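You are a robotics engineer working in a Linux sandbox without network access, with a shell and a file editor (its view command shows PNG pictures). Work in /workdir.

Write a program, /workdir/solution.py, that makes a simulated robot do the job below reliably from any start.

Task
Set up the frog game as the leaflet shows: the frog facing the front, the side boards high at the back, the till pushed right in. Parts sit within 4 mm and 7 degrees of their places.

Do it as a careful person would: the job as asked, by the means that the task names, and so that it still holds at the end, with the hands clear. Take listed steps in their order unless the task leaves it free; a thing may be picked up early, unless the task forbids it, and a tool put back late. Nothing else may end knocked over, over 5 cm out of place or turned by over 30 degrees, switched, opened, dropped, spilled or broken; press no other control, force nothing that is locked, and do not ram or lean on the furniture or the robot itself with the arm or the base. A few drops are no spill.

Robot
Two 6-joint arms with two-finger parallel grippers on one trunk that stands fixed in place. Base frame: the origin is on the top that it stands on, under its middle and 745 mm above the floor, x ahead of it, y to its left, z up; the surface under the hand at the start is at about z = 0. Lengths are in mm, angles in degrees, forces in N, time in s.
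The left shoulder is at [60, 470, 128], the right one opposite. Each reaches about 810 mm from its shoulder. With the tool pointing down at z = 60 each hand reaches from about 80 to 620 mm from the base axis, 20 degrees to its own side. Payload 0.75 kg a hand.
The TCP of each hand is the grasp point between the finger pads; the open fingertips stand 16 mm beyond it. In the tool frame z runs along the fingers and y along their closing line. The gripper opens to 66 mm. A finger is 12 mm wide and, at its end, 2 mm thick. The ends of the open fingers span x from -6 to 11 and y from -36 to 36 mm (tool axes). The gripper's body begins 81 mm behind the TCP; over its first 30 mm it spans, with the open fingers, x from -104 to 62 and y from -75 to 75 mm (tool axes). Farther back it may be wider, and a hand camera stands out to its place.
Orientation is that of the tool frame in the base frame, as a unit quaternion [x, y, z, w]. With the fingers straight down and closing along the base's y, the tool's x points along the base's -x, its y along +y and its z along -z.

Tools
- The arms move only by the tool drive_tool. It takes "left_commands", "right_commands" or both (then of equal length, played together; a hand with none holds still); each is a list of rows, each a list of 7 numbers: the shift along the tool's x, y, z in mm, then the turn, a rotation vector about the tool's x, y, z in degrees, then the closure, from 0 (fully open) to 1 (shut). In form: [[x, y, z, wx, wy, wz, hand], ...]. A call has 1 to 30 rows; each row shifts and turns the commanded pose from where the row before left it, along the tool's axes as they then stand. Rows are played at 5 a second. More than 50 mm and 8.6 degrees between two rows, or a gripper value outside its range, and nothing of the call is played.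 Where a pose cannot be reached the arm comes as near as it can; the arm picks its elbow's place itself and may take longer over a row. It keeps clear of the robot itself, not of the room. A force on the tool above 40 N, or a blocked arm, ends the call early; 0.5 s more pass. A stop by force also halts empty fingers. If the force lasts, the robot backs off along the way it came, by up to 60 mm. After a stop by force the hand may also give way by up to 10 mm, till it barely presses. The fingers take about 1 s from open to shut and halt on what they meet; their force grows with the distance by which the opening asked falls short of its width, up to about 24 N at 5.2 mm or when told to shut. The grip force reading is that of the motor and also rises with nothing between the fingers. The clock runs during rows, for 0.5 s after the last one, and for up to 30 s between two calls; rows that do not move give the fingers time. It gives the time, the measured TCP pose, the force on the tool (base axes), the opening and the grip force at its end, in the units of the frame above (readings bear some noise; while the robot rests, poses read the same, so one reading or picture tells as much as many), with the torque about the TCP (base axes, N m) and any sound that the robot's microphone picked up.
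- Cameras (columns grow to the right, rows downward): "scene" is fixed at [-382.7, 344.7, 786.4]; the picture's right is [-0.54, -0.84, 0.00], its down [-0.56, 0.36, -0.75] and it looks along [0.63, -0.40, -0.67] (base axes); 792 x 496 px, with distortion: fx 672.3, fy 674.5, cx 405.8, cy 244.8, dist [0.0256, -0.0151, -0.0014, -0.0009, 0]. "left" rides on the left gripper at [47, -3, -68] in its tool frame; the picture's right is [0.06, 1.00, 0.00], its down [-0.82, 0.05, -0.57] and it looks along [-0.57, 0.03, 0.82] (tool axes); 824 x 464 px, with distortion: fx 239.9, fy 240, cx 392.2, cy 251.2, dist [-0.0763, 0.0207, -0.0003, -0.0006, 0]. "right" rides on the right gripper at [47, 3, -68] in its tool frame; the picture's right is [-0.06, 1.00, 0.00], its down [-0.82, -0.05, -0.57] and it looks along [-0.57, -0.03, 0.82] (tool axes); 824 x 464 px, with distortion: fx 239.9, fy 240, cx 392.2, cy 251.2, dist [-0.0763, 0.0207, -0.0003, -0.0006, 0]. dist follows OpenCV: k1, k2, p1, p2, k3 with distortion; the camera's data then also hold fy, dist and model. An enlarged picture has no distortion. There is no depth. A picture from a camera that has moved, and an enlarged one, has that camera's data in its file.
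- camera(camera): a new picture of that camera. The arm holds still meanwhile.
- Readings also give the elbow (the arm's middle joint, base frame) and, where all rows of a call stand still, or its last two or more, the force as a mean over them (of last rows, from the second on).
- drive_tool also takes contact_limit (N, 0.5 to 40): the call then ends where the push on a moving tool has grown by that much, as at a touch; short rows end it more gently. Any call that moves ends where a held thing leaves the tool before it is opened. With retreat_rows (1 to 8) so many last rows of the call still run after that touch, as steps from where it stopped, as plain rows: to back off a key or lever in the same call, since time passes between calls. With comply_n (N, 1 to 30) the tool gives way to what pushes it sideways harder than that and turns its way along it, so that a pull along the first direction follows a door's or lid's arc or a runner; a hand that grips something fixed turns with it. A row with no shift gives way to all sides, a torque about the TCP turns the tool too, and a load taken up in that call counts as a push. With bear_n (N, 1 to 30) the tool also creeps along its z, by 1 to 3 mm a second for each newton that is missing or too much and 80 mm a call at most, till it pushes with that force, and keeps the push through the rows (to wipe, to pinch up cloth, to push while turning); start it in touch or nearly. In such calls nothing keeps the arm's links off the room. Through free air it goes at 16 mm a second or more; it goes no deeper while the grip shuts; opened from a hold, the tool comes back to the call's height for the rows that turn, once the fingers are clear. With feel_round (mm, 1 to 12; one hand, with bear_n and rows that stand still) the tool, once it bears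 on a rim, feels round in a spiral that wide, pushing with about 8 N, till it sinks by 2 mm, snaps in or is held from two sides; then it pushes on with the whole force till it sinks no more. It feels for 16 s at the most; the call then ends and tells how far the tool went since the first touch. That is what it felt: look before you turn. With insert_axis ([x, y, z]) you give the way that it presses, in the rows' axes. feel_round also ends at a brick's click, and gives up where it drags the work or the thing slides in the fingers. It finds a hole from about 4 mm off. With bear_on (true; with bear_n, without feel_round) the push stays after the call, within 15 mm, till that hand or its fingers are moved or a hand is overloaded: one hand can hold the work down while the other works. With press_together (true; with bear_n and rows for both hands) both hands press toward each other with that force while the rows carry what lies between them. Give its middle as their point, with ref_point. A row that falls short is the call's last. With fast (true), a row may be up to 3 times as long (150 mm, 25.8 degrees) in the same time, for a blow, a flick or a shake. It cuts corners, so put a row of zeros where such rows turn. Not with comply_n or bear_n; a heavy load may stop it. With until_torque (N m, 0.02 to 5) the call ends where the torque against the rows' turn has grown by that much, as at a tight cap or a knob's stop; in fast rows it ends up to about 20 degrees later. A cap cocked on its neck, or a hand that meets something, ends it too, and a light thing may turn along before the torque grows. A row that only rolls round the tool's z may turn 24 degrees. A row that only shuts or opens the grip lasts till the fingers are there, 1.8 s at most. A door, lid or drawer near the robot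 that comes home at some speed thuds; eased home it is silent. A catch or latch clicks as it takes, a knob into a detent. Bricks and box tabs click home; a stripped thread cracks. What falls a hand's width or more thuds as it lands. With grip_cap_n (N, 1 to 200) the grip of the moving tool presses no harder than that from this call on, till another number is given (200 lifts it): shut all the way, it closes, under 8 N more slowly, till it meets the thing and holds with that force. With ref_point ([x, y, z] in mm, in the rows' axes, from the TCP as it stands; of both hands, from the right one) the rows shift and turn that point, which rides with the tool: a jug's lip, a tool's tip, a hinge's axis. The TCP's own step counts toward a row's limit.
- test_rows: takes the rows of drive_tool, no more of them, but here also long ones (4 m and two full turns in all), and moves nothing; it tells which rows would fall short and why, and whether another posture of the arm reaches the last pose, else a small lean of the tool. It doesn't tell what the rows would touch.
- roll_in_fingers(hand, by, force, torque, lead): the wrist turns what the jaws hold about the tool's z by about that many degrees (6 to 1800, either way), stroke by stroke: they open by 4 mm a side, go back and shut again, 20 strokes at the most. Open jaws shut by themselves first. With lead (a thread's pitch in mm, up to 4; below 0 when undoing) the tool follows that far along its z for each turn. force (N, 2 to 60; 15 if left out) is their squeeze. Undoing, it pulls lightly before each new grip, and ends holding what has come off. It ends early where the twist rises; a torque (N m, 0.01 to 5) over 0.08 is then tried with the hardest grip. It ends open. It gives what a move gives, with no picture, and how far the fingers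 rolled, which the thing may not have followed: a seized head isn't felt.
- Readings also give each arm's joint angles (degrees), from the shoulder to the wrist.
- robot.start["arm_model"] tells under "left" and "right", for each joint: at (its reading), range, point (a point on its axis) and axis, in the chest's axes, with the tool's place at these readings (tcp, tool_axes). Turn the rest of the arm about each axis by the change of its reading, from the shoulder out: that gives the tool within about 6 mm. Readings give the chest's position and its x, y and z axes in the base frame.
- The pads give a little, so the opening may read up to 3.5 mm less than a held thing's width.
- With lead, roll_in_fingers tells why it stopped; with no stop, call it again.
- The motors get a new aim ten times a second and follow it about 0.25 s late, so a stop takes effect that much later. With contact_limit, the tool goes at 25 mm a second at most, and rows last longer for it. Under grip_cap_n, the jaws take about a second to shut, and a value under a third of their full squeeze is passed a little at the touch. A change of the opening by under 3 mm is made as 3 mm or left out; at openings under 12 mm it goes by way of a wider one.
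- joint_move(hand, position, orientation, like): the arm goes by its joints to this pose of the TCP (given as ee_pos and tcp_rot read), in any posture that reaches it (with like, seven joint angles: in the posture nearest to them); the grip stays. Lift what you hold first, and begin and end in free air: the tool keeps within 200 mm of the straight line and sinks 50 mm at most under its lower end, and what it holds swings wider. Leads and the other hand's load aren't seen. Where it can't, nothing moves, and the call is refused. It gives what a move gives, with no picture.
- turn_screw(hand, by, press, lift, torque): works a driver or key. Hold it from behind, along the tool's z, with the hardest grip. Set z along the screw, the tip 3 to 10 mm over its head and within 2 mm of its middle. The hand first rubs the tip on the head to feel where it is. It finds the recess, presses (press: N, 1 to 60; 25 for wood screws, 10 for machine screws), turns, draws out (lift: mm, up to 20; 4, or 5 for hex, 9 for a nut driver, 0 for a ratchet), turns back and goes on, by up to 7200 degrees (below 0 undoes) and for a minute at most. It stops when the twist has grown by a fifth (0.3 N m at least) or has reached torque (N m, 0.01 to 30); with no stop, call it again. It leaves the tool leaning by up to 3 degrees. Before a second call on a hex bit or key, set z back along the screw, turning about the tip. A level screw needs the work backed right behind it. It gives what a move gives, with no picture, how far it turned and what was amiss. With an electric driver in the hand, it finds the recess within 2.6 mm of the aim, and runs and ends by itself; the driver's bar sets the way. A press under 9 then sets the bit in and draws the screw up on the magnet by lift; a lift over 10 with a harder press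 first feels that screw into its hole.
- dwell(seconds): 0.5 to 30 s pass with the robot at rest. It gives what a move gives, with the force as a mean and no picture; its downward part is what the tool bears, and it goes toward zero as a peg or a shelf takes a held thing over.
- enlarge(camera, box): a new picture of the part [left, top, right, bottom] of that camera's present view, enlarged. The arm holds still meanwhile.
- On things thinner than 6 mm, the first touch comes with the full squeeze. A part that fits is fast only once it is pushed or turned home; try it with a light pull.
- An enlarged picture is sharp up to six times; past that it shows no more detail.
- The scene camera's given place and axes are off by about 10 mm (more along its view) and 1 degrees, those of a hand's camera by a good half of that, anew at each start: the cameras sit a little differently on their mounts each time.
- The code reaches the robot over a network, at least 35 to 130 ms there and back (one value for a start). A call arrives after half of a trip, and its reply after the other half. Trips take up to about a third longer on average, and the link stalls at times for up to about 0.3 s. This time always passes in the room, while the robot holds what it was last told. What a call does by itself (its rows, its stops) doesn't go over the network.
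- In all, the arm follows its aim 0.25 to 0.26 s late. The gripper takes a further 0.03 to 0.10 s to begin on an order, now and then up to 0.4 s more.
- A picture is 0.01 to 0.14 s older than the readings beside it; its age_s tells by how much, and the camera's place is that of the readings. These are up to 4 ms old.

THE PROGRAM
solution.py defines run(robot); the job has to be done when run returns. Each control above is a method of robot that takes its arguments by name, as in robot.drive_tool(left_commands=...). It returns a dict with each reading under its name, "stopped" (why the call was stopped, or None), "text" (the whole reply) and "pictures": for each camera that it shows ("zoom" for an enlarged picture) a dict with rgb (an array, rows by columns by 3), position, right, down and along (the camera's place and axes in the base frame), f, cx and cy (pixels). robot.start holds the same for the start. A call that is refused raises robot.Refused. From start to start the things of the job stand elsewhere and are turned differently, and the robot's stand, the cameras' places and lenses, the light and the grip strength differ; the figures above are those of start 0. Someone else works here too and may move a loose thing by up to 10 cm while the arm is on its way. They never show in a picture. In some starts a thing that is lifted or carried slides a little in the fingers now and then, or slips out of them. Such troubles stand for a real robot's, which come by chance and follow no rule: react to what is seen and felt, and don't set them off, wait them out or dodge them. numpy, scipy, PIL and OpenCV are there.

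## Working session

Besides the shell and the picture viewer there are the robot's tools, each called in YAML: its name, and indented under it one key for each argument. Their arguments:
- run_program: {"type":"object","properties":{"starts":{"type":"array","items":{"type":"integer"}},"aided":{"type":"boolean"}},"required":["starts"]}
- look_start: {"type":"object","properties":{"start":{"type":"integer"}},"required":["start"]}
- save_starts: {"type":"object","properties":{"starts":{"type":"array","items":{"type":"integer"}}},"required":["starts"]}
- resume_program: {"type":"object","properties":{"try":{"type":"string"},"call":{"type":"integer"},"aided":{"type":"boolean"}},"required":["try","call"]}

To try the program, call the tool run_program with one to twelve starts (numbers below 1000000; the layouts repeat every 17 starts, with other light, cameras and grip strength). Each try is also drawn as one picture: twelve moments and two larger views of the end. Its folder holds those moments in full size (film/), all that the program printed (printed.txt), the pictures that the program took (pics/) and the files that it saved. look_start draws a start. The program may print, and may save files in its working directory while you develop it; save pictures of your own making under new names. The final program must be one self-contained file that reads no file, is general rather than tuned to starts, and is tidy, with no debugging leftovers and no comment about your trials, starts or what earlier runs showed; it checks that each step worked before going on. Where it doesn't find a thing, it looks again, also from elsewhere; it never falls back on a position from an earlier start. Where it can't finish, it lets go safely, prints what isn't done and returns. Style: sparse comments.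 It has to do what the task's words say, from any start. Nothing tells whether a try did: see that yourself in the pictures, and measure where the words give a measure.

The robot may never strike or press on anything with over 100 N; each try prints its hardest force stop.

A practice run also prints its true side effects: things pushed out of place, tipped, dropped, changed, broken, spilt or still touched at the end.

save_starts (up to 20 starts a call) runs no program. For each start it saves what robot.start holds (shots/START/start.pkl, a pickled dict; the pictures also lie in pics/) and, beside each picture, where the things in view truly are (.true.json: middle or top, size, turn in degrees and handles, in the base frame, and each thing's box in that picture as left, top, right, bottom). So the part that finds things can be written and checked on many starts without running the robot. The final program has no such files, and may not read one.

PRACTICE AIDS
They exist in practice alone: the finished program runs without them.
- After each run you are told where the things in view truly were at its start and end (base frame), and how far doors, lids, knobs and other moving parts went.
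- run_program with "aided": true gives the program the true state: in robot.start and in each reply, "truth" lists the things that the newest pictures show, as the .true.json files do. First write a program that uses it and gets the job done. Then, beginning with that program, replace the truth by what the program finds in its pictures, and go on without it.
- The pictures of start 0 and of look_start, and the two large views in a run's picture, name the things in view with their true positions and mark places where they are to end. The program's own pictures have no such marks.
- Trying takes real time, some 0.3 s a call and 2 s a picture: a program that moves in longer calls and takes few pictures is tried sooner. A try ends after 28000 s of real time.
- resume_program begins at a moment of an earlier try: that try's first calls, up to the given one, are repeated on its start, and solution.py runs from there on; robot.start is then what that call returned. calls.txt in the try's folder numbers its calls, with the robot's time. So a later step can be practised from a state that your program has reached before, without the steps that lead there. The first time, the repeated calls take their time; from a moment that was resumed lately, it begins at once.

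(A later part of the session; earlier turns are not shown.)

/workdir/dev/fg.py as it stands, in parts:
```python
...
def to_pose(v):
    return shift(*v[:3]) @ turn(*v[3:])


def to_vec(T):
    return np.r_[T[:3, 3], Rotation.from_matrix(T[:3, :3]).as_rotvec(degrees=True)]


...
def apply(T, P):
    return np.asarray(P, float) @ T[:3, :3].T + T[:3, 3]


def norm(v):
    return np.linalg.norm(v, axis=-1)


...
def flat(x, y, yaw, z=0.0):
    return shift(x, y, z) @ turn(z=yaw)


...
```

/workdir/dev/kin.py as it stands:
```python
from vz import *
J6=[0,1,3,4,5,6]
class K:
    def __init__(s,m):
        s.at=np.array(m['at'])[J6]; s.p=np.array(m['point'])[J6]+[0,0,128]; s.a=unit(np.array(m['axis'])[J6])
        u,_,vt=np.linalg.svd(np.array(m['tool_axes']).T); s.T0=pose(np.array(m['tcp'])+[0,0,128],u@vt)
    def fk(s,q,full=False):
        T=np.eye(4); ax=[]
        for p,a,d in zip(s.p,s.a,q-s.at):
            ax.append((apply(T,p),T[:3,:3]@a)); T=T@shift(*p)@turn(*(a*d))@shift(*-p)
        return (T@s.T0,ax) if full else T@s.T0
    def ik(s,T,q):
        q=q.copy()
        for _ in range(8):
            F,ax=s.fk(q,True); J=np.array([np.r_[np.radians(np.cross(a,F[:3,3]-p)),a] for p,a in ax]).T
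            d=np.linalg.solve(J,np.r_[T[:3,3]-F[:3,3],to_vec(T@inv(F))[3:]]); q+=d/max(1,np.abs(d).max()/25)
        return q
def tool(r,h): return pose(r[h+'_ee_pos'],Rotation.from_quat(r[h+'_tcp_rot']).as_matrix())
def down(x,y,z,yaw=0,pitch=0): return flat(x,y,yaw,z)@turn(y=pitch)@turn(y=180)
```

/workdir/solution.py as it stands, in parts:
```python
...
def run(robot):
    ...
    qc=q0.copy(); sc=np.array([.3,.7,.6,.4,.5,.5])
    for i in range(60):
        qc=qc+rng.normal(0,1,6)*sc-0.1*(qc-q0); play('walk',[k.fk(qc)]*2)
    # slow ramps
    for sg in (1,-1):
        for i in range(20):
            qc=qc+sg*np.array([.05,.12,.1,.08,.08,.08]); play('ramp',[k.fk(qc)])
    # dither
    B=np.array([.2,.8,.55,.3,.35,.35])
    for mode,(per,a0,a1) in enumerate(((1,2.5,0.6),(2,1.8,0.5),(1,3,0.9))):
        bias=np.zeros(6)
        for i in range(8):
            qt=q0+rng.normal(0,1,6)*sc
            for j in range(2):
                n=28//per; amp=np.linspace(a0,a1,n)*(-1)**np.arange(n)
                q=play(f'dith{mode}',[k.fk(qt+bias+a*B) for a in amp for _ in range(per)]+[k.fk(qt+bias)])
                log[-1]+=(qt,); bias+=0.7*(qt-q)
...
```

run_program:
  starts: [1]
  aided: true

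```text
start 1: the program crashed; ended at 98 s after 107 calls; force stops 0; side effects: none; picture: runs/008_start1/film.png
truly, at the start (base frame, mm): frog game cabinet middle [233.0, 6.0, 48.0], turned -76.0 degrees; arched back board middle [345.0, 224.0, 66.0], turned -14.0 degrees; sloping side board middle [365.0, 306.0, 46.0], turned -14.0 degrees; little bridge middle [271.0, -423.0, 19.0], turned -75.0 degrees; sloping side board middle [355.0, 265.0, 46.0], turned -14.0 degrees; little bridge middle [394.0, -361.0, 19.0], turned -111.0 degrees; brass frog middle [334.0, -228.0, 29.0], turned -73.0 degrees; paddle wheel middle [330.0, -331.0, 15.0], turned -22.0 degrees; token till middle [192.0, -299.0, 21.0], turned -82.0 degrees; board rest middle [355.0, 265.0, 12.0], turned -104.0 degrees; game leaflet middle [547.0, -436.0, 133.0], turned -89.0 degrees; brass polish tin middle [565.0, 470.0, 55.0], turned -80.0 degrees
truly, at the end (base frame, mm): frog game cabinet middle [233.0, 6.0, 48.0], turned -76.0 degrees; arched back board middle [345.0, 224.0, 66.0], turned -14.0 degrees; sloping side board middle [365.0, 306.0, 46.0], turned -14.0 degrees; little bridge middle [271.0, -423.0, 19.0], turned -75.0 degrees; sloping side board middle [355.0, 265.0, 46.0], turned -14.0 degrees; little bridge middle [394.0, -361.0, 19.0], turned -111.0 degrees; brass frog middle [334.0, -228.0, 29.0], turned -73.0 degrees; paddle wheel middle [330.0, -331.0, 15.0], turned -22.0 degrees; token till middle [192.0, -299.0, 21.0], turned -82.0 degrees; board rest middle [355.0, 265.0, 12.0], turned -104.0 degrees; brass polish tin middle [565.0, 470.0, 55.0], turned -80.0 degrees
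jm 1.2 [-1.1   1.   11.9   1.38  0.8  -0.11]
jm 2.5 [0.05 2.11 6.9  0.59 1.34 0.45]
jm 3.7 [ 1.2  -3.34  6.7   0.87  0.54  0.02]
jm 4.5 [ 3.17 -1.88  6.    0.87  0.54  0.13]
jm 5.3 [2.02 0.05 2.6  0.54 0.39 0.13]
jm 6.4 [ 0.08 -3.5   7.63  1.29  0.1  -0.23]
Traceback (most recent call last):
  File "solution.py", line 35, in run
    q=play(f'dith{mode}',[k.fk(qt+bias+a*B) for a in amp for _ in range(per)]+[k.fk(qt+bias)])
  File "solution.py", line 16, in play
    return rec(tag,robot.drive_tool(right_commands=rows,**kw))
                   ~~~~~~~~~~~~~~~~^^^^^^^^^^^^^^^^^^^^^^^^^^
Refused: row 1 steps farther than a row can; nothing moved
```

```bash
cd /workdir; cat > /tmp/t6.py <<'E'
import sys; sys.path.insert(0,'/workdir/dev')
from kin import *
import glob
log,m=pickle.load(open(sorted(glob.glob('runs/*/data.pkl'))[-1],'rb')); k=K(m)
for a,b in zip(log,log[1:]):
    if b[0]=='ramp': print(b[0],'err',b[2]-b[1],'dq',b[2]-a[2])
    if b[0][:4]=='dith': print(b[0],'q-qt',b[2]-b[4],'q-qc',b[2]-b[1],to_vec(inv(k.fk(b[4]))@k.fk(b[2])))
E
python3 /tmp/t6.py
```

```text
Traceback (most recent call last):
  File "/tmp/t6.py", line 4, in <module>
    log,m=pickle.load(open(sorted(glob.glob('runs/*/data.pkl'))[-1],'rb')); k=K(m)
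    ^^^^^
ValueError: too many values to unpack (expected 2)
```

```bash
cd /workdir; python3 - <<'E'
s=open('solution.py').read()
s=s.replace("B=np.array([.2,.8,.55,.3,.35,.35])","B=np.array([.2,.8,-.55,.3,.35,.35])")
open('solution.py','w').write(s)
E
```

```text
(no output)
```

run_program:
  starts: [1]
  aided: true

```text
start 1: the program ran to its end; ended at 404 s after 154 calls; force stops 0; side effects: none; picture: runs/009_start1/film.png
truly, at the start (base frame, mm): frog game cabinet middle [233.0, 6.0, 48.0], turned -76.0 degrees; arched back board middle [345.0, 224.0, 66.0], turned -14.0 degrees; sloping side board middle [365.0, 306.0, 46.0], turned -14.0 degrees; little bridge middle [271.0, -423.0, 19.0], turned -75.0 degrees; sloping side board middle [355.0, 265.0, 46.0], turned -14.0 degrees; little bridge middle [394.0, -361.0, 19.0], turned -111.0 degrees; brass frog middle [334.0, -228.0, 29.0], turned -73.0 degrees; paddle wheel middle [330.0, -331.0, 15.0], turned -22.0 degrees; token till middle [192.0, -299.0, 21.0], turned -82.0 degrees; board rest middle [355.0, 265.0, 12.0], turned -104.0 degrees; game leaflet middle [547.0, -436.0, 133.0], turned -89.0 degrees; brass polish tin middle [565.0, 470.0, 55.0], turned -80.0 degrees
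truly, at the end (base frame, mm): frog game cabinet middle [233.0, 6.0, 48.0], turned -76.0 degrees; arched back board middle [345.0, 224.0, 66.0], turned -14.0 degrees; sloping side board middle [365.0, 306.0, 46.0], turned -14.0 degrees; little bridge middle [271.0, -423.0, 19.0], turned -75.0 degrees; sloping side board middle [355.0, 265.0, 46.0], turned -14.0 degrees; little bridge middle [394.0, -361.0, 19.0], turned -111.0 degrees; brass frog middle [334.0, -228.0, 29.0], turned -73.0 degrees; paddle wheel middle [330.0, -331.0, 15.0], turned -22.0 degrees; token till middle [192.0, -299.0, 21.0], turned -82.0 degrees; board rest middle [355.0, 265.0, 12.0], turned -104.0 degrees; brass polish tin middle [565.0, 470.0, 55.0], turned -80.0 degrees
jm 1.2 [-1.4   1.2  11.7   1.49  0.8  -0.11]
jm 2.5 [-0.01  1.61  6.3   0.37  1.29  0.2 ]
jm 3.7 [ 1.63 -4.08  6.5   0.75  0.64 -0.33]
jm 4.5 [ 3.21 -2.07  6.4   0.64  0.52 -0.21]
jm 5.3 [ 2.26 -0.72  3.    0.53  0.51 -0.21]
jm 6.3 [ 0.69 -3.6   7.03  1.05  0.1  -0.14]
```

```bash
cd /workdir; python3 /tmp/t6.py
```

```text
ramp err [-0.17  0.95  0.77 -0.04 -0.29 -0.25] dq [ 0.06 -0.02 -0.    0.    0.02  0.07]
ramp err [-0.19  0.9   0.56 -0.1  -0.08 -0.28] dq [ 0.03  0.07 -0.11  0.02  0.29  0.05]
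ramp err [-0.19  0.68  0.61 -0.13 -0.32 -0.33] dq [ 0.06 -0.1   0.15  0.05 -0.17  0.03]
ramp err [-0.21  0.61  0.46 -0.04 -0.23 -0.39] dq [ 0.03  0.06 -0.04  0.17  0.18  0.02]
ramp err [-0.18  0.42  0.46 -0.12 -0.34 -0.39] dq [ 0.08 -0.07  0.09  0.01 -0.03  0.07]
ramp err [ 0.05  0.36  0.28 -0.22 -0.35 -0.07] dq [ 0.28  0.06 -0.08 -0.02  0.07  0.41]
ramp err [-0.02  0.22  0.24  0.02 -0.33 -0.2 ] dq [-0.02 -0.03  0.06  0.32  0.1  -0.05]
ramp err [-0.07  0.25  0.09 -0.03 -0.26 -0.17] dq [-0.    0.15 -0.05  0.03  0.15  0.11]
ramp err [-0.14  0.18  0.24 -0.09 -0.38 -0.19] dq [-0.03  0.04  0.26  0.02 -0.05  0.06]
ramp err [-0.04  0.22  0.28 -0.28 -0.47 -0.12] dq [ 0.16  0.16  0.13 -0.11 -0.    0.15]
ramp err [-0.14  0.59  0.22 -0.21  0.09 -0.04] dq [-0.06  0.49  0.04  0.15  0.63  0.16]
ramp err [-0.16  0.42  0.42 -0.13 -0.32 -0.04] dq [ 0.03 -0.05  0.3   0.16 -0.32  0.08]
ramp err [-0.18  0.27  0.69 -0.07 -0.45 -0.02] dq [ 0.03 -0.03  0.37  0.14 -0.05  0.1 ]
ramp err [-0.13  0.28  0.35 -0.19 -0.32 -0.08] dq [ 0.1   0.13 -0.24 -0.04  0.21  0.02]
ramp err [-0.14  0.17  0.49 -0.22 -0.41  0.08] dq [ 0.04  0.01  0.24  0.05 -0.01  0.24]
ramp err [-0.17  0.13  0.37  0.02 -0.42 -0.03] dq [ 0.02  0.08 -0.02  0.32  0.07 -0.03]
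ramp err [-0.17  0.28  0.2  -0.07 -0.35 -0.06] dq [ 0.05  0.27 -0.07 -0.01  0.15  0.05]
ramp err [-0.12  0.17  0.26 -0.11 -0.37  0.06] dq [0.1  0.01 0.16 0.04 0.06 0.2 ]
ramp err [-0.16  0.43  0.29 -0.24 -0.14  0.21] dq [ 0.01  0.38  0.13 -0.05  0.31  0.23]
ramp err [-0.1   0.43  0.24 -0.29 -0.15  0.11] dq [ 0.11  0.12  0.05  0.03  0.08 -0.02]
ramp err [-0.04  0.54  0.41 -0.21 -0.12  0.19] dq [ 0.01 -0.02  0.07  0.   -0.05 -0.  ]
ramp err [ 0.02  0.65  0.53 -0.13 -0.06  0.28] dq [ 0.01 -0.    0.02  0.   -0.02  0.01]
ramp err [ 0.07  0.77  0.63 -0.04 -0.04 -0.11] dq [-0.01 -0.    0.    0.01 -0.06 -0.47]
ramp err [ 0.12  0.9   0.69  0.04  0.06 -0.03] dq [ 0.    0.01 -0.04  0.    0.03  0.01]
ramp err [0.17 1.08 0.68 0.12 0.2  0.06] dq [ 0.    0.06 -0.11 -0.    0.05  0.01]
ramp err [0.13 1.13 0.8  0.23 0.23 0.05] dq [-0.09 -0.07  0.03  0.03 -0.05 -0.1 ]
ramp err [ 0.11  1.17  0.94  0.24 -0.14 -0.07] dq [-0.07 -0.08  0.03 -0.07 -0.45 -0.2 ]
ramp err [ 0.15  1.3   0.95  0.21 -0.03  0.02] dq [-0.01  0.01 -0.09 -0.11  0.04  0.02]
ramp err [0.22 1.5  0.79 0.18 0.19 0.04] dq [ 0.01  0.08 -0.26 -0.11  0.14 -0.06]
ramp err [ 0.13  1.52  0.79  0.27  0.13 -0.01] dq [-0.13 -0.1  -0.1   0.   -0.14 -0.13]
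ramp err [ 0.14  1.66  0.81  0.33  0.28 -0.07] dq [-0.04  0.03 -0.08 -0.01  0.07 -0.15]
ramp err [0.17 1.76 0.88 0.18 0.08 0.  ] dq [-0.02 -0.02 -0.03 -0.23 -0.28 -0.01]
ramp err [0.2  1.88 0.72 0.08 0.23 0.11] dq [-0.02 -0.   -0.26 -0.17  0.07  0.03]
ramp err [ 0.1   1.9   0.62  0.2   0.17 -0.06] dq [-0.15 -0.1  -0.2   0.03 -0.14 -0.26]
ramp err [0.19 1.83 0.55 0.1  0.14 0.21] dq [ 0.04 -0.18 -0.17 -0.18 -0.11  0.2 ]
ramp err [0.27 1.92 0.65 0.07 0.2  0.34] dq [ 0.03 -0.03 -0.   -0.1  -0.01  0.05]
ramp err [ 0.3   1.72  0.91 -0.04  0.    0.3 ] dq [-0.02 -0.32  0.17 -0.2  -0.28 -0.12]
ramp err [ 0.31  1.85  0.77 -0.04  0.18  0.26] dq [-0.04  0.01 -0.24 -0.07  0.1  -0.12]
ramp err [ 0.18  1.72  0.86 -0.02  0.03  0.18] dq [-0.17 -0.25 -0.01 -0.06 -0.23 -0.16]
ramp err [0.17 1.83 0.58 0.08 0.14 0.23] dq [-0.06 -0.02 -0.38  0.02  0.04 -0.03]
dith0 q-qt [ 0.05  0.9   0.72 -0.22 -0.26 -0.05] q-qc [ 0.05  0.9   0.72 -0.22 -0.26 -0.05] [-1.37 -2.01 10.53  1.33  0.33  0.13]
dith0 q-qt [0.1  0.4  0.06 0.21 0.2  0.07] q-qc [0.14 1.03 0.56 0.05 0.02 0.04] [ 1.16 -0.2   3.42  0.53  0.44  0.06]
dith0 q-qt [-0.06  0.01 -0.08 -0.03  0.05  0.24] q-qc [ 0.05  0.92  0.47 -0.04  0.01  0.26] [-0.53 -0.03 -0.39 -0.01 -0.04  0.29]
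dith0 q-qt [-0.07 -0.06  0.33  0.02 -0.09 -0.28] q-qc [-0.01  0.86  0.82 -0.01 -0.1  -0.09] [-0.29 -1.15  1.16  0.14  0.08 -0.16]
dith0 q-qt [ 0.06  0.01 -0.1  -0.22  0.06 -0.  ] q-qc [ 0.08  0.89  0.62 -0.24 -0.01 -0.01] [-0.27  0.05 -0.31  0.07 -0.21 -0.09]
dith0 q-qt [-0.04  0.04 -0.08  0.18 -0.05 -0.05] q-qc [ 0.02  0.92  0.57  0.01 -0.09 -0.06] [ 0.11  0.65 -0.16 -0.17  0.13  0.  ]
dith0 q-qt [ 0.08  0.01  0.04 -0.14  0.12  0.25] q-qc [ 0.11  0.92  0.64 -0.18  0.05  0.2 ] [ 0.36 -0.53  0.38  0.22 -0.06  0.16]
dith0 q-qt [-0.01  0.15 -0.04  0.    0.04 -0.1 ] q-qc [ 0.08  1.06  0.58 -0.14  0.05  0.03] [-0.23  0.07  0.89  0.13  0.06 -0.08]
dith0 q-qt [-0.06  0.02 -0.16  0.13  0.03  0.03] q-qc [ 0.02  1.04  0.44 -0.01  0.07  0.09] [-0.16  0.55 -0.8  -0.16  0.07  0.09]
dith0 q-qt [-0.04  0.09 -0.04 -0.07  0.02 -0.17] q-qc [-0.    1.12  0.44 -0.12  0.08 -0.08] [-0.67 -0.08  0.42  0.08 -0.04 -0.13]
dith0 q-qt [ 0.01  0.   -0.1  -0.13  0.21  0.32] q-qc [ 0.02  1.09  0.36 -0.23  0.29  0.29] [-0.15 -0.46 -0.49  0.16 -0.08  0.29]
dith0 q-qt [-0.05  0.18 -0.09  0.05 -0.11 -0.03] q-qc [-0.04  1.28  0.29 -0.14  0.11  0.16] [-0.69  0.74  0.84 -0.05  0.04  0.04]
dith0 q-qt [-0.01 -0.22  0.09 -0.02 -0.15  0.07] q-qc [-0.04  1.    0.41 -0.18 -0.01  0.24] [ 0.02 -0.02 -1.23 -0.25 -0.13  0.06]
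dith0 q-qt [ 0.08  0.03 -0.04  0.1   0.04 -0.18] q-qc [ 0.05  1.1   0.34 -0.07  0.08  0.04] [ 0.9   0.37  0.14  0.01  0.1  -0.26]
dith0 q-qt [-0.03 -0.   -0.04 -0.22 -0.14 -0.13] q-qc [-0.    1.08  0.32 -0.32 -0.07 -0.04] [-1.16  0.22 -0.27 -0.09 -0.27 -0.12]
dith0 q-qt [ 0.05  0.18 -0.03  0.07  0.14 -0.08] q-qc [ 0.05  1.27  0.31 -0.18  0.11 -0.08] [ 0.47 -0.11  1.35  0.26  0.18 -0.09]
dith1 q-qt [-0.04  1.24  0.24 -0.17 -0.07 -0.01] q-qc [-0.04  1.24  0.24 -0.17 -0.07 -0.01] [-2.58 -0.86 10.6   1.34  0.42  0.27]
dith1 q-qt [ 0.09  0.4   0.06 -0.02  0.01 -0.03] q-qc [ 0.06  1.27  0.23 -0.15 -0.03 -0.03] [ 0.03  0.02  3.46  0.45  0.17 -0.05]
dith1 q-qt [ 0.01 -0.07  0.26  0.1  -0.11  0.07] q-qc [ 0.04  1.08  0.48 -0.04 -0.15  0.04] [ 0.51 -0.52  0.82  0.03  0.12  0.1 ]
dith1 q-qt [ 0.04  0.09 -0.25 -0.01  0.19  0.06] q-qc [ 0.09  1.19  0.15 -0.07  0.07  0.08] [ 0.25  0.48 -0.55  0.04  0.01 -0.02]
dith1 q-qt [-0.02  0.07 -0.12 -0.13 -0.05  0.04] q-qc [ 0.06  1.24  0.11 -0.2  -0.04  0.1 ] [-0.79  0.42 -0.07 -0.03 -0.16  0.04]
dith1 q-qt [-0.02  0.08 -0.03 -0.08  0.02 -0.08] q-qc [ 0.05  1.29  0.12 -0.24 -0.    0.  ] [-0.48 -0.07  0.42  0.09 -0.04 -0.06]
dith1 q-qt [-0.14  0.06  0.05  0.1   0.09  0.03] q-qc [-0.08  1.33  0.18 -0.12  0.09  0.06] [-0.56 -0.66  0.57  0.13  0.18  0.19]
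dith1 q-qt [ 0.03 -0.11  0.23  0.14 -0.28 -0.07] q-qc [-0.02  1.21  0.4  -0.01 -0.23 -0.01] [ 0.57  0.23  0.45 -0.2   0.06 -0.07]
dith1 q-qt [-0.06  0.03 -0.09 -0.11  0.33 -0.09] q-qc [-0.09  1.27  0.23 -0.16  0.18 -0.08] [-0.5  -0.97 -0.32  0.28  0.   -0.04]
dith1 q-qt [ 0.07 -0.05  0.17 -0.03 -0.33 -0.15] q-qc [ 0.    1.22  0.43 -0.16 -0.25 -0.2 ] [ 0.16  0.52  0.63 -0.17 -0.11 -0.2 ]
dith1 q-qt [ 0.07 -0.15  0.12 -0.01  0.02  0.07] q-qc [ 0.05  1.08  0.5  -0.16 -0.13 -0.09] [ 0.78 -0.45 -0.42  0.   -0.01 -0.  ]
dith1 q-qt [ 0.06 -0.01 -0.07 -0.11  0.02  0.08] q-qc [ 0.09  1.11  0.4  -0.27 -0.11 -0.03] [ 0.07  0.16 -0.36  0.   -0.13 -0.  ]
dith1 q-qt [-0.09  0.01 -0.03  0.06  0.05  0.1 ] q-qc [-0.02  1.12  0.39 -0.17 -0.07  0.04] [-0.43 -0.19 -0.22 -0.01  0.07  0.19]
dith1 q-qt [-0.05 -0.02  0.09  0.06 -0.04  0.01] q-qc [-0.05  1.1   0.49 -0.13 -0.12  0.02] [-0.11 -0.28  0.25 -0.    0.07  0.07]
dith1 q-qt [-0.04  0.13  0.07  0.1  -0.12 -0.34] q-qc [-0.08  1.24  0.53 -0.05 -0.23 -0.33] [-0.31  0.17  1.31  0.03  0.12 -0.26]
dith1 q-qt [ 0.12 -0.25  0.17 -0.14 -0.15  0.44] q-qc [ 0.06  0.95  0.68 -0.22 -0.34  0.22] [ 0.69 -0.15 -0.85 -0.14 -0.22  0.3 ]
dith2 q-qt [ 0.03  1.27  0.3  -0.   -0.07 -0.01] q-qc [ 0.03  1.27  0.3  -0.   -0.07 -0.01] [-1.46 -0.73 11.24  1.36  0.59  0.21]
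dith2 q-qt [ 0.08  0.33  0.22  0.02 -0.28 -0.25] q-qc [ 0.1   1.22  0.43  0.01 -0.32 -0.26] [-0.11  0.29  3.76  0.25  0.12 -0.23]
dith2 q-qt [ 0.    0.08  0.11 -0.02 -0.04  0.15] q-qc [ 0.08  1.2   0.47 -0.01 -0.28 -0.04] [-0.13 -0.29  1.14  0.14  0.04  0.17]
dith2 q-qt [-0.02  0.03 -0.24  0.02  0.26  0.06] q-qc [ 0.06  1.2   0.2   0.01 -0.   -0.02] [ 0.08  0.08 -1.06  0.04  0.04  0.05]
dith2 q-qt [-0.04 -0.07  0.16 -0.09  0.02 -0.03] q-qc [ 0.03  1.12  0.43 -0.08 -0.06 -0.07] [-0.35 -0.91  0.23  0.13 -0.04  0.02]
dith2 q-qt [ 0.02  0.02  0.14  0.02 -0.04  0.24] q-qc [ 0.06  1.17  0.53 -0.03 -0.11  0.18] [ 0.25 -0.34  0.95  0.11  0.07  0.25]
dith2 q-qt [-0.04  0.05 -0.12  0.09  0.13 -0.19] q-qc [ 0.01  1.21  0.36  0.05  0.04 -0.08] [ 0.01  0.08 -0.31  0.01  0.11 -0.16]
dith2 q-qt [-0.    0.07  0.05 -0.04  0.24 -0.03] q-qc [ 0.02  1.26  0.45 -0.02  0.24 -0.06] [ 0.12 -1.04  0.8   0.35  0.1  -0.01]
dith2 q-qt [ 0.03 -0.01 -0.05  0.17 -0.16  0.07] q-qc [0.05 1.23 0.39 0.17 0.   0.02] [ 0.53  1.02 -0.3  -0.27  0.07  0.04]
dith2 q-qt [ 0.04  0.06 -0.05 -0.08 -0.22  0.1 ] q-qc [ 0.09  1.29  0.35  0.04 -0.17  0.1 ] [-0.38  0.92  0.25 -0.15 -0.16  0.05]
dith2 q-qt [-0.05 -0.05  0.14  0.05 -0.1  -0.09] q-qc [ 0.02  1.23  0.51  0.11 -0.21 -0.02] [-0.21 -0.29  0.31 -0.04  0.04 -0.02]
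dith2 q-qt [ 0.06 -0.07  0.01  0.05  0.05 -0.07] q-qc [ 0.1   1.17  0.47  0.14 -0.13 -0.06] [ 0.74 -0.   -0.44 -0.03  0.04 -0.14]
dith2 q-qt [ 0.   -0.15  0.09 -0.02 -0.03 -0.08] q-qc [ 0.08  1.04  0.56  0.1  -0.18 -0.13] [ 0.18 -0.33 -0.66 -0.07 -0.06 -0.1 ]
dith2 q-qt [-0.05  0.01  0.07  0.09 -0.14  0.07] q-qc [ 0.04  1.1   0.6   0.2  -0.3  -0.03] [-0.2   0.18  0.39 -0.09  0.06  0.13]
dith2 q-qt [ 0.02  0.06 -0.28 -0.09  0.39  0.09] q-qc [0.06 1.15 0.3  0.08 0.13 0.04] [ 0.08 -0.21 -0.99  0.19 -0.01  0.04]
dith2 q-qt [-0.04  0.11  0.23  0.06 -0.21 -0.19] q-qc [ 0.02  1.25  0.62  0.17 -0.2  -0.18] [-0.35 -0.21  1.98  0.09  0.11 -0.09]
```

```bash
cd /workdir
cat > solution.py <<'E'
import sys; sys.path.insert(0,'/workdir/dev')
from kin import *
def run(robot):
    S={}
    t={t['name']:t for t in robot.start['truth']}['token till']; x,y=t['centre'][:2]
    def say(tag,r,h): print(tag,r['t'],r[h+'_ee_pos'],r[h+'_contact_force'],r['stopped'],r['text'].split('t: ')[0][:300])
    def jm(h,T):
        r=robot.joint_move(hand=h,position=list(T[:3,3]),orientation=list(Rotation.from_matrix(T[:3,:3]).as_quat())); S[h]=T; say('jm',r,h)
    def rows(h,T,step,g):
        v=to_vec(inv(S[h])@T); n=int(max(1,norm(v[:3])/step+1,norm(v[3:])/8+1)); A=S[h]; out=[]; P=A
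        for i in range(1,n+1):
            Q=A@to_pose(v*i/n); out.append([float(a) for a in to_vec(inv(P)@Q)]+[g]); P=Q
        return out
    def go(h,T,step=20,g=1,**kw):
        r=robot.drive_tool(**{h+'_commands':rows(h,T,step,g)},**kw); S[h]=T; say('go',r,h)
    jm('left',down(60,200,200,-100,-10)); robot.camera(camera='left')
    h='right'
    jm(h,down(x,y,150,90)); go(h,down(x,y,150,90))
    go(h,down(x,y,42,90))
    go(h,down(0,-220,42,90)); go(h,down(0,-130,42,90)); robot.camera(camera='scene'); robot.camera(camera=h)
    for yaw in (0,90,-90,180):
      for p in ((0,-20),(100,0),(60,0)):
        print(yaw,p,robot.test_rows(right_commands=[[float(a) for a in to_vec(inv(S[h])@down(*p,42,yaw))]+[1]])['text'][:330])
    for yy in (-100,-70,-40):
        go(h,down(0,yy,42,90),step=5); robot.camera(camera='scene')
    robot.camera(camera=h); robot.camera(camera='left')
E
```

```text
(no output)
```

run_program:
  starts: [0]
  aided: true

```text
start 0: the program ran to its end; ended at 16 s after 29 calls; force stops 0; side effects: sp till is still touched; picture: runs/010_start0/film.png
truly, at the start (base frame, mm): frog game cabinet middle [198.0, -11.0, 48.0], turned -83.0 degrees; arched back board middle [277.0, 202.0, 66.0], turned 3.0 degrees; sloping side board middle [273.0, 286.0, 46.0], turned 3.0 degrees; little bridge middle [305.0, -323.0, 19.0], turned -124.0 degrees; sloping side board middle [275.0, 244.0, 46.0], turned 3.0 degrees; little bridge middle [325.0, -454.0, 19.0], turned -64.0 degrees; brass frog middle [340.0, -219.0, 29.0], turned -60.0 degrees; paddle wheel middle [270.0, -449.0, 15.0], turned -2.0 degrees; token till middle [80.0, -266.0, 21.0], turned -128.0 degrees; board rest middle [275.0, 244.0, 12.0], turned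 -87.0 degrees; game leaflet middle [518.0, -433.0, 133.0], turned -86.0 degrees
truly, at the end (base frame, mm): frog game cabinet middle [198.0, -11.0, 48.0], turned -83.0 degrees; arched back board middle [277.0, 202.0, 66.0], turned 3.0 degrees; sloping side board middle [273.0, 286.0, 46.0], turned 3.0 degrees; little bridge middle [305.0, -323.0, 19.0], turned -124.0 degrees; sloping side board middle [275.0, 244.0, 46.0], turned 3.0 degrees; little bridge middle [325.0, -454.0, 19.0], turned -64.0 degrees; brass frog middle [340.0, -219.0, 29.0], turned -60.0 degrees; paddle wheel middle [270.0, -449.0, 15.0], turned -2.0 degrees; token till middle [-9.0, -150.0, 21.0], turned -165.0 degrees; board rest middle [275.0, 244.0, 12.0], turned -87.0 degrees
, 43.2] [0.5, 0.7, 3.1] None 
go 9.6 [2.2, -226.6, 38.2] [1.7, -4.6, 0.8] None 
go 11.2 [-0.1, -138.7, 38.2] [1.2, -6.4, 1.1] None 
0 (0, -20) right hand would fall short: row 1 (row 1: the arm would meet the robot's body; short by 110.0 mm and 90.0 degrees; no clear posture reaches the last pose from here)
0 (100, 0) right hand would fall short: row 1 (row 1: the arm would meet the robot's body; short by 164.0 mm and 90.0 degrees; another posture of the arm reaches the last pose)
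0 (60, 0) right hand would fall short: row 1 (row 1: the arm would meet the robot's body; short by 143.0 mm and 90.0 degrees; no clear posture reaches the last pose from here)
90 (0, -20) right hand would fall short: row 1 (row 1: the arm would meet the robot's body; short by 110.0 mm and 0.0 degrees; no clear posture reaches the last pose from here)
90 (100, 0) right hand would fall short: row 1 (row 1: the arm would meet the robot's body; short by 164.0 mm and 0.0 degrees; another posture of the arm reaches the last pose)
90 (60, 0) right hand would fall short: row 1 (row 1: the arm would meet the robot's body; short by 143.0 mm and 0.0 degrees; no clear posture reaches the last pose from here)
-90 (0, -20) right hand would fall short: row 1 (row 1: the arm would meet the robot's body; short by 72.0 mm and 118.0 degrees; no clear posture reaches the last pose from here)
-90 (100, 0) right hand would fall short: row 1 (row 1: the arm would meet the robot's body; short by 102.0 mm and 112.0 degrees; another posture of the arm reaches the last pose)
-90 (60, 0) right hand would fall short: row 1 (row 1: the arm would meet the robot's body; short by 98.0 mm and 122.0 degrees; no clear posture reaches the last pose from here)
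180 (0, -20) right hand would fall short: row 1 (row 1: the arm would meet the robot's body; short by 110.0 mm and 90.0 degrees; no clear posture reaches the last pose from here)
180 (100, 0) right hand would fall short: row 1 (row 1: the arm would meet the robot's body; short by 164.0 mm and 90.0 degrees; no clear posture reaches the last pose from here; it does with the tool turned by [-11.0, 11.0, 0.0] degrees about the base axes)
180 (60, 0) right hand would fall short: row 1 (row 1: the arm would meet the robot's body; short by 143.0 mm and 90.0 degrees; no clear posture reaches the last pose from here)
go 13.4 [0.1, -138.2, 38.3] [1.2, -5.8, -0.3] None 
go 14.4 [0.1, -138.1, 38.4] [0.7, -4.8, 0.3] None 
go 15.3 [0.1, -137.9, 38.4] [-0.4, -5.1, 0.4] None
```

View /workdir/runs/010_start0/film.png

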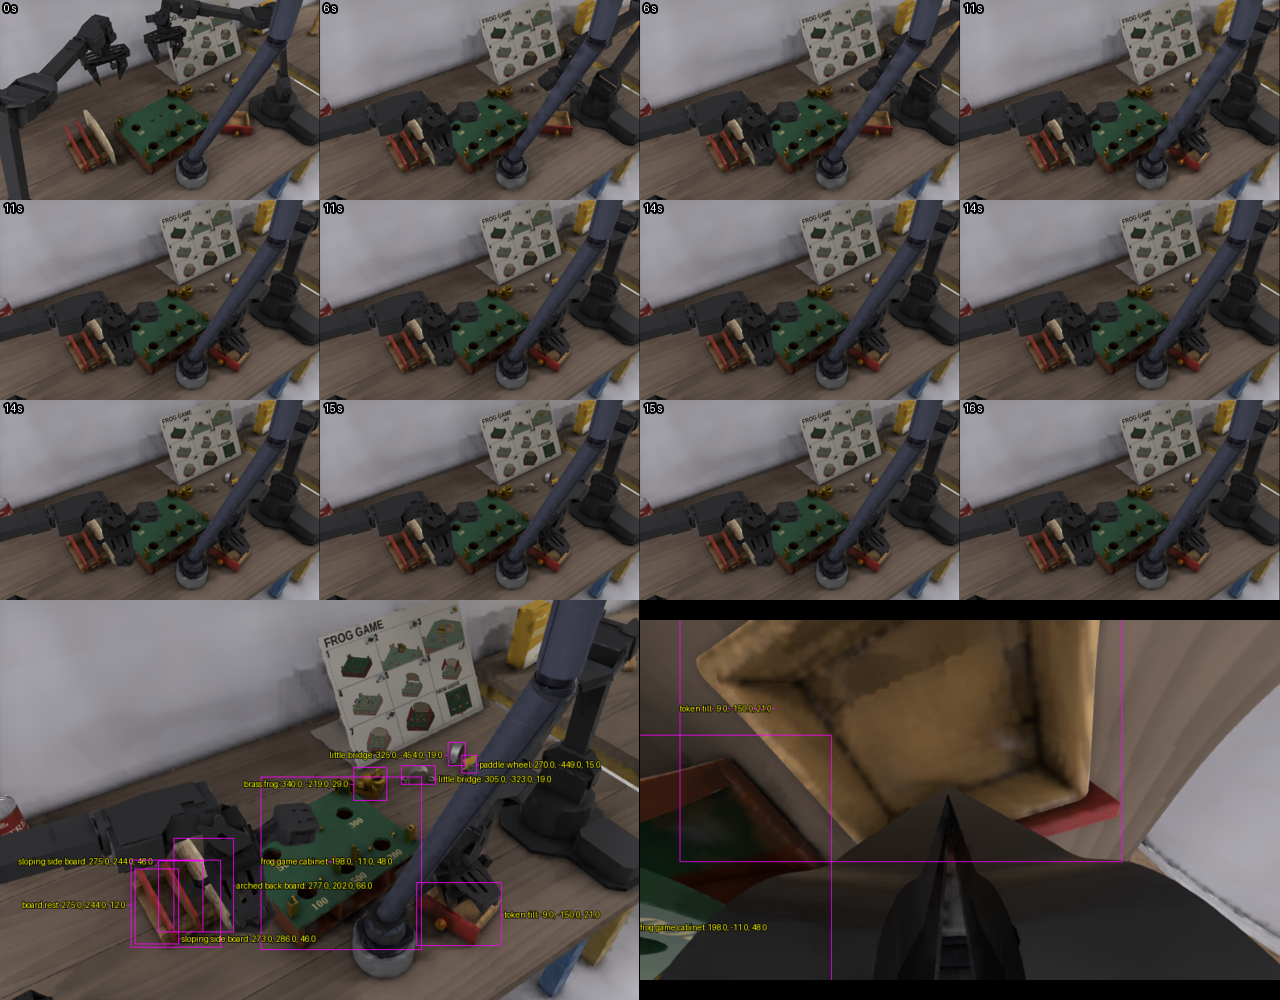

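```bash
cd /workdir; head -8 runs/010_start0/printed.txt; ls runs/010_start0/pics runs/010_start0/film; cat tools/mont.py
```

```text
jm 1.9 [61.4, 199.8, 195.5] [0.7, -6.3, 2.1] None 
jm 4.1 [80.7, -266.6, 147.3] [0.9, 4.1, 2.0] None 
go 6.1 [79.9, -267.2, 147.1] [-0.7, 1.0, -0.4] None 
go 8.0 [78.9, -266.9, 43.2] [0.5, 0.7, 3.1] None 
go 9.6 [2.2, -226.6, 38.2] [1.7, -4.6, 0.8] None 
go 11.2 [-0.1, -138.7, 38.2] [1.2, -6.4, 1.1] None 
0 (0, -20) right hand would fall short: row 1 (row 1: the arm would meet the robot's body; short by 110.0 mm and 90.0 degrees; no clear posture reaches the last pose from here)
0 (100, 0) right hand would fall short: row 1 (row 1: the arm would meet the robot's body; short by 164.0 mm and 90.0 degrees; another posture of the arm reaches the last pose)
runs/010_start0/film:
00_0s.png
01_6s.png
02_6s.png
03_11s.png
04_11s.png
05_11s.png
06_14s.png
07_14s.png
08_14s.png
09_15s.png
10_15s.png
11_16s.png

runs/010_start0/pics:
000_left.json
000_left.png
000_right.json
000_right.png
000_scene.json
000_scene.png
002_left.json
002_left.png
010_scene.json
010_scene.png
011_right.json
011_right.png
025_scene.json
025_scene.png
027_scene.json
027_scene.png
029_scene.json
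029_scene.png
030_right.json
030_right.png
031_left.json
031_left.png
import sys
from PIL import Image, ImageDraw
# mont.py out cols scale files...
out=sys.argv[1]; cols=int(sys.argv[2]); sc=float(sys.argv[3]); fs=sys.argv[4:]
ims=[Image.open(f).convert('RGB') for f in fs]
ims=[i.resize((int(i.width*sc),int(i.height*sc)),Image.LANCZOS) for i in ims]
w=max(i.width for i in ims); h=max(i.height for i in ims)
rows=(len(ims)+cols-1)//cols
W=Image.new('RGB',(w*cols,h*rows))
d=ImageDraw.Draw(W)
for k,i in enumerate(ims):
    W.paste(i,((k%cols)*w,(k//cols)*h))
    d.text(((k%cols)*w+3,(k//cols)*h+3),'/'.join(fs[k].split('/')[-1:]),fill=(255,255,0))
W.save(out)
```

```bash
cd /workdir; python3 - <<'E'
s=open('solution.py').read()
i=s.index("    jm('left'")
s=s[:i]+'''    jm('left',down(-20,200,200,-90,-5)); robot.camera(camera='left')
    h='right'
    jm(h,down(x,y,150,90)); go(h,down(x,y,150,90))
    go(h,down(x,y,42,90))
    go(h,down(0,-220,42,90)); go(h,down(0,-130,42,90))
    go(h,down(0,-145,120,90)); go(h,down(-10,-260,120,0)); go(h,down(-10,-260,40,0)); go(h,down(-10,-180,40,0),step=5); robot.camera(camera='left')
    for yy in (-150,-130,-110,-90):
        go(h,down(-10,yy,40,0),step=5); robot.camera(camera='left')
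    robot.camera(camera='scene')
    jm(h,down(-10,-200,150,0))
    C=flat(198,-11,-83); p=apply(C,[85,45,0]); jm(h,down(p[0],p[1],150,0)); robot.camera(camera=h)
    go(h,down(p[0],p[1],64,0),step=10); go(h,down(p[0]+130,p[1]+40,64,0),step=6); go(h,down(p[0]+105,p[1]+30,64,0),step=6); go(h,down(p[0]+105,p[1]+30,170,0),step=10)
'''
s=s.replace("r['text'].split('t: ')[0][:300]","")
open('solution.py','w').write(s)
E
```

```text
(no output)
```

run_program:
  starts: [0]
  aided: true

```text
start 0: the program ran to its end; ended at 42 s after 28 calls; force stops 5, the hardest at 44 N; side effects: none; picture: runs/011_start0/film.png
truly, at the start (base frame, mm): frog game cabinet middle [198.0, -11.0, 48.0], turned -83.0 degrees; arched back board middle [277.0, 202.0, 66.0], turned 3.0 degrees; sloping side board middle [273.0, 286.0, 46.0], turned 3.0 degrees; little bridge middle [305.0, -323.0, 19.0], turned -124.0 degrees; sloping side board middle [275.0, 244.0, 46.0], turned 3.0 degrees; little bridge middle [325.0, -454.0, 19.0], turned -64.0 degrees; brass frog middle [340.0, -219.0, 29.0], turned -60.0 degrees; paddle wheel middle [270.0, -449.0, 15.0], turned -2.0 degrees; token till middle [80.0, -266.0, 21.0], turned -128.0 degrees; board rest middle [275.0, 244.0, 12.0], turned -87.0 degrees; game leaflet middle [518.0, -433.0, 133.0], turned -86.0 degrees
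truly, at the end (base frame, mm): frog game cabinet middle [213.0, 3.0, 48.0], turned -82.0 degrees; arched back board middle [277.0, 202.0, 66.0], turned 3.0 degrees; sloping side board middle [273.0, 286.0, 46.0], turned 3.0 degrees; little bridge middle [305.0, -323.0, 19.0], turned -124.0 degrees; sloping side board middle [275.0, 244.0, 46.0], turned 3.0 degrees; little bridge middle [325.0, -454.0, 19.0], turned -64.0 degrees; brass frog middle [340.0, -219.0, 29.0], turned -60.0 degrees; paddle wheel middle [270.0, -449.0, 15.0], turned -2.0 degrees; token till middle [-1.0, -97.0, 21.0], turned -156.0 degrees; board rest middle [275.0, 244.0, 12.0], turned -87.0 degrees; game leaflet middle [518.0, -433.0, 133.0], turned -86.0 degrees
jm 1.9 [-20.7, 199.1, 195.0] [-1.6, -6.8, 2.0] None
jm 4.2 [80.5, -266.2, 147.9] [1.0, 4.3, 1.3] None
go 6.2 [79.4, -267.0, 147.3] [-0.1, 1.9, -0.2] None
go 8.0 [78.8, -266.5, 43.5] [0.8, 0.7, 3.0] None
go 9.6 [2.2, -226.1, 38.3] [1.4, -4.9, 0.9] None
go 11.2 [0.2, -138.5, 37.9] [0.6, -5.7, 0.4] None
go 12.6 [2.0, -151.6, 109.6] [0.8, -0.2, -4.9] None
go 15.7 [-8.9, -263.1, 116.8] [-1.5, 5.1, 0.0] None
go 17.4 [-9.9, -263.8, 40.6] [0.4, 0.2, 3.3] None
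go 21.4 [-10.6, -188.9, 36.7] [0.4, -6.1, 1.1] None
go 23.5 [-10.9, -179.5, 37.5] [-0.4, 2.2, 4.5] stopped in row 7 (right hand): the force on the tool passed its limit at 44 N (the readings are from after the stop); the commanded pose is now the measured one
go 25.4 [-11.0, -179.5, 38.0] [-1.1, 2.2, 2.8] stopped in row 5 (right hand): the force on the tool passed its limit at 44 N (the readings are from after the stop); the commanded pose is now the measured one
go 27.2 [-11.2, -179.2, 38.7] [-1.3, 2.4, 4.5] stopped in row 5 (right hand): the force on the tool passed its limit at 44 N (the readings are from after the stop); the commanded pose is now the measured one
go 29.0 [-11.1, -179.3, 39.3] [-0.4, 3.4, 4.7] stopped in row 5 (right hand): the force on the tool passed its limit at 42 N (the readings are from after the stop); the commanded pose is now the measured one
jm 30.4 [-9.5, -201.4, 141.9] [-0.8, 2.1, -2.2] None
jm 32.1 [251.9, -92.9, 143.6] [-4.0, -6.5, -1.6] None
go 34.6 [252.9, -90.4, 62.0] [0.7, 0.8, 2.8] None
go 37.8 [288.0, -65.5, 63.8] [1.0, 0.0, -0.7] stopped in row 14 (right hand): the force on the tool passed its limit at 40 N (the readings are from after the stop); the commanded pose is now the measured one
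go 39.4 [273.0, -78.7, 60.8] [10.8, 11.9, -1.1] None
go 42.2 [265.4, -75.4, 160.6] [-0.1, 1.5, -4.2] None
```

```bash
cd /workdir; d=runs/011_start0; python3 tools/mont.py /tmp/a.png 2 1 $(ls $d/pics/*_left.png | tail -5) $(ls $d/pics/*_scene.png | tail -1)
```

```text
(no output)
```

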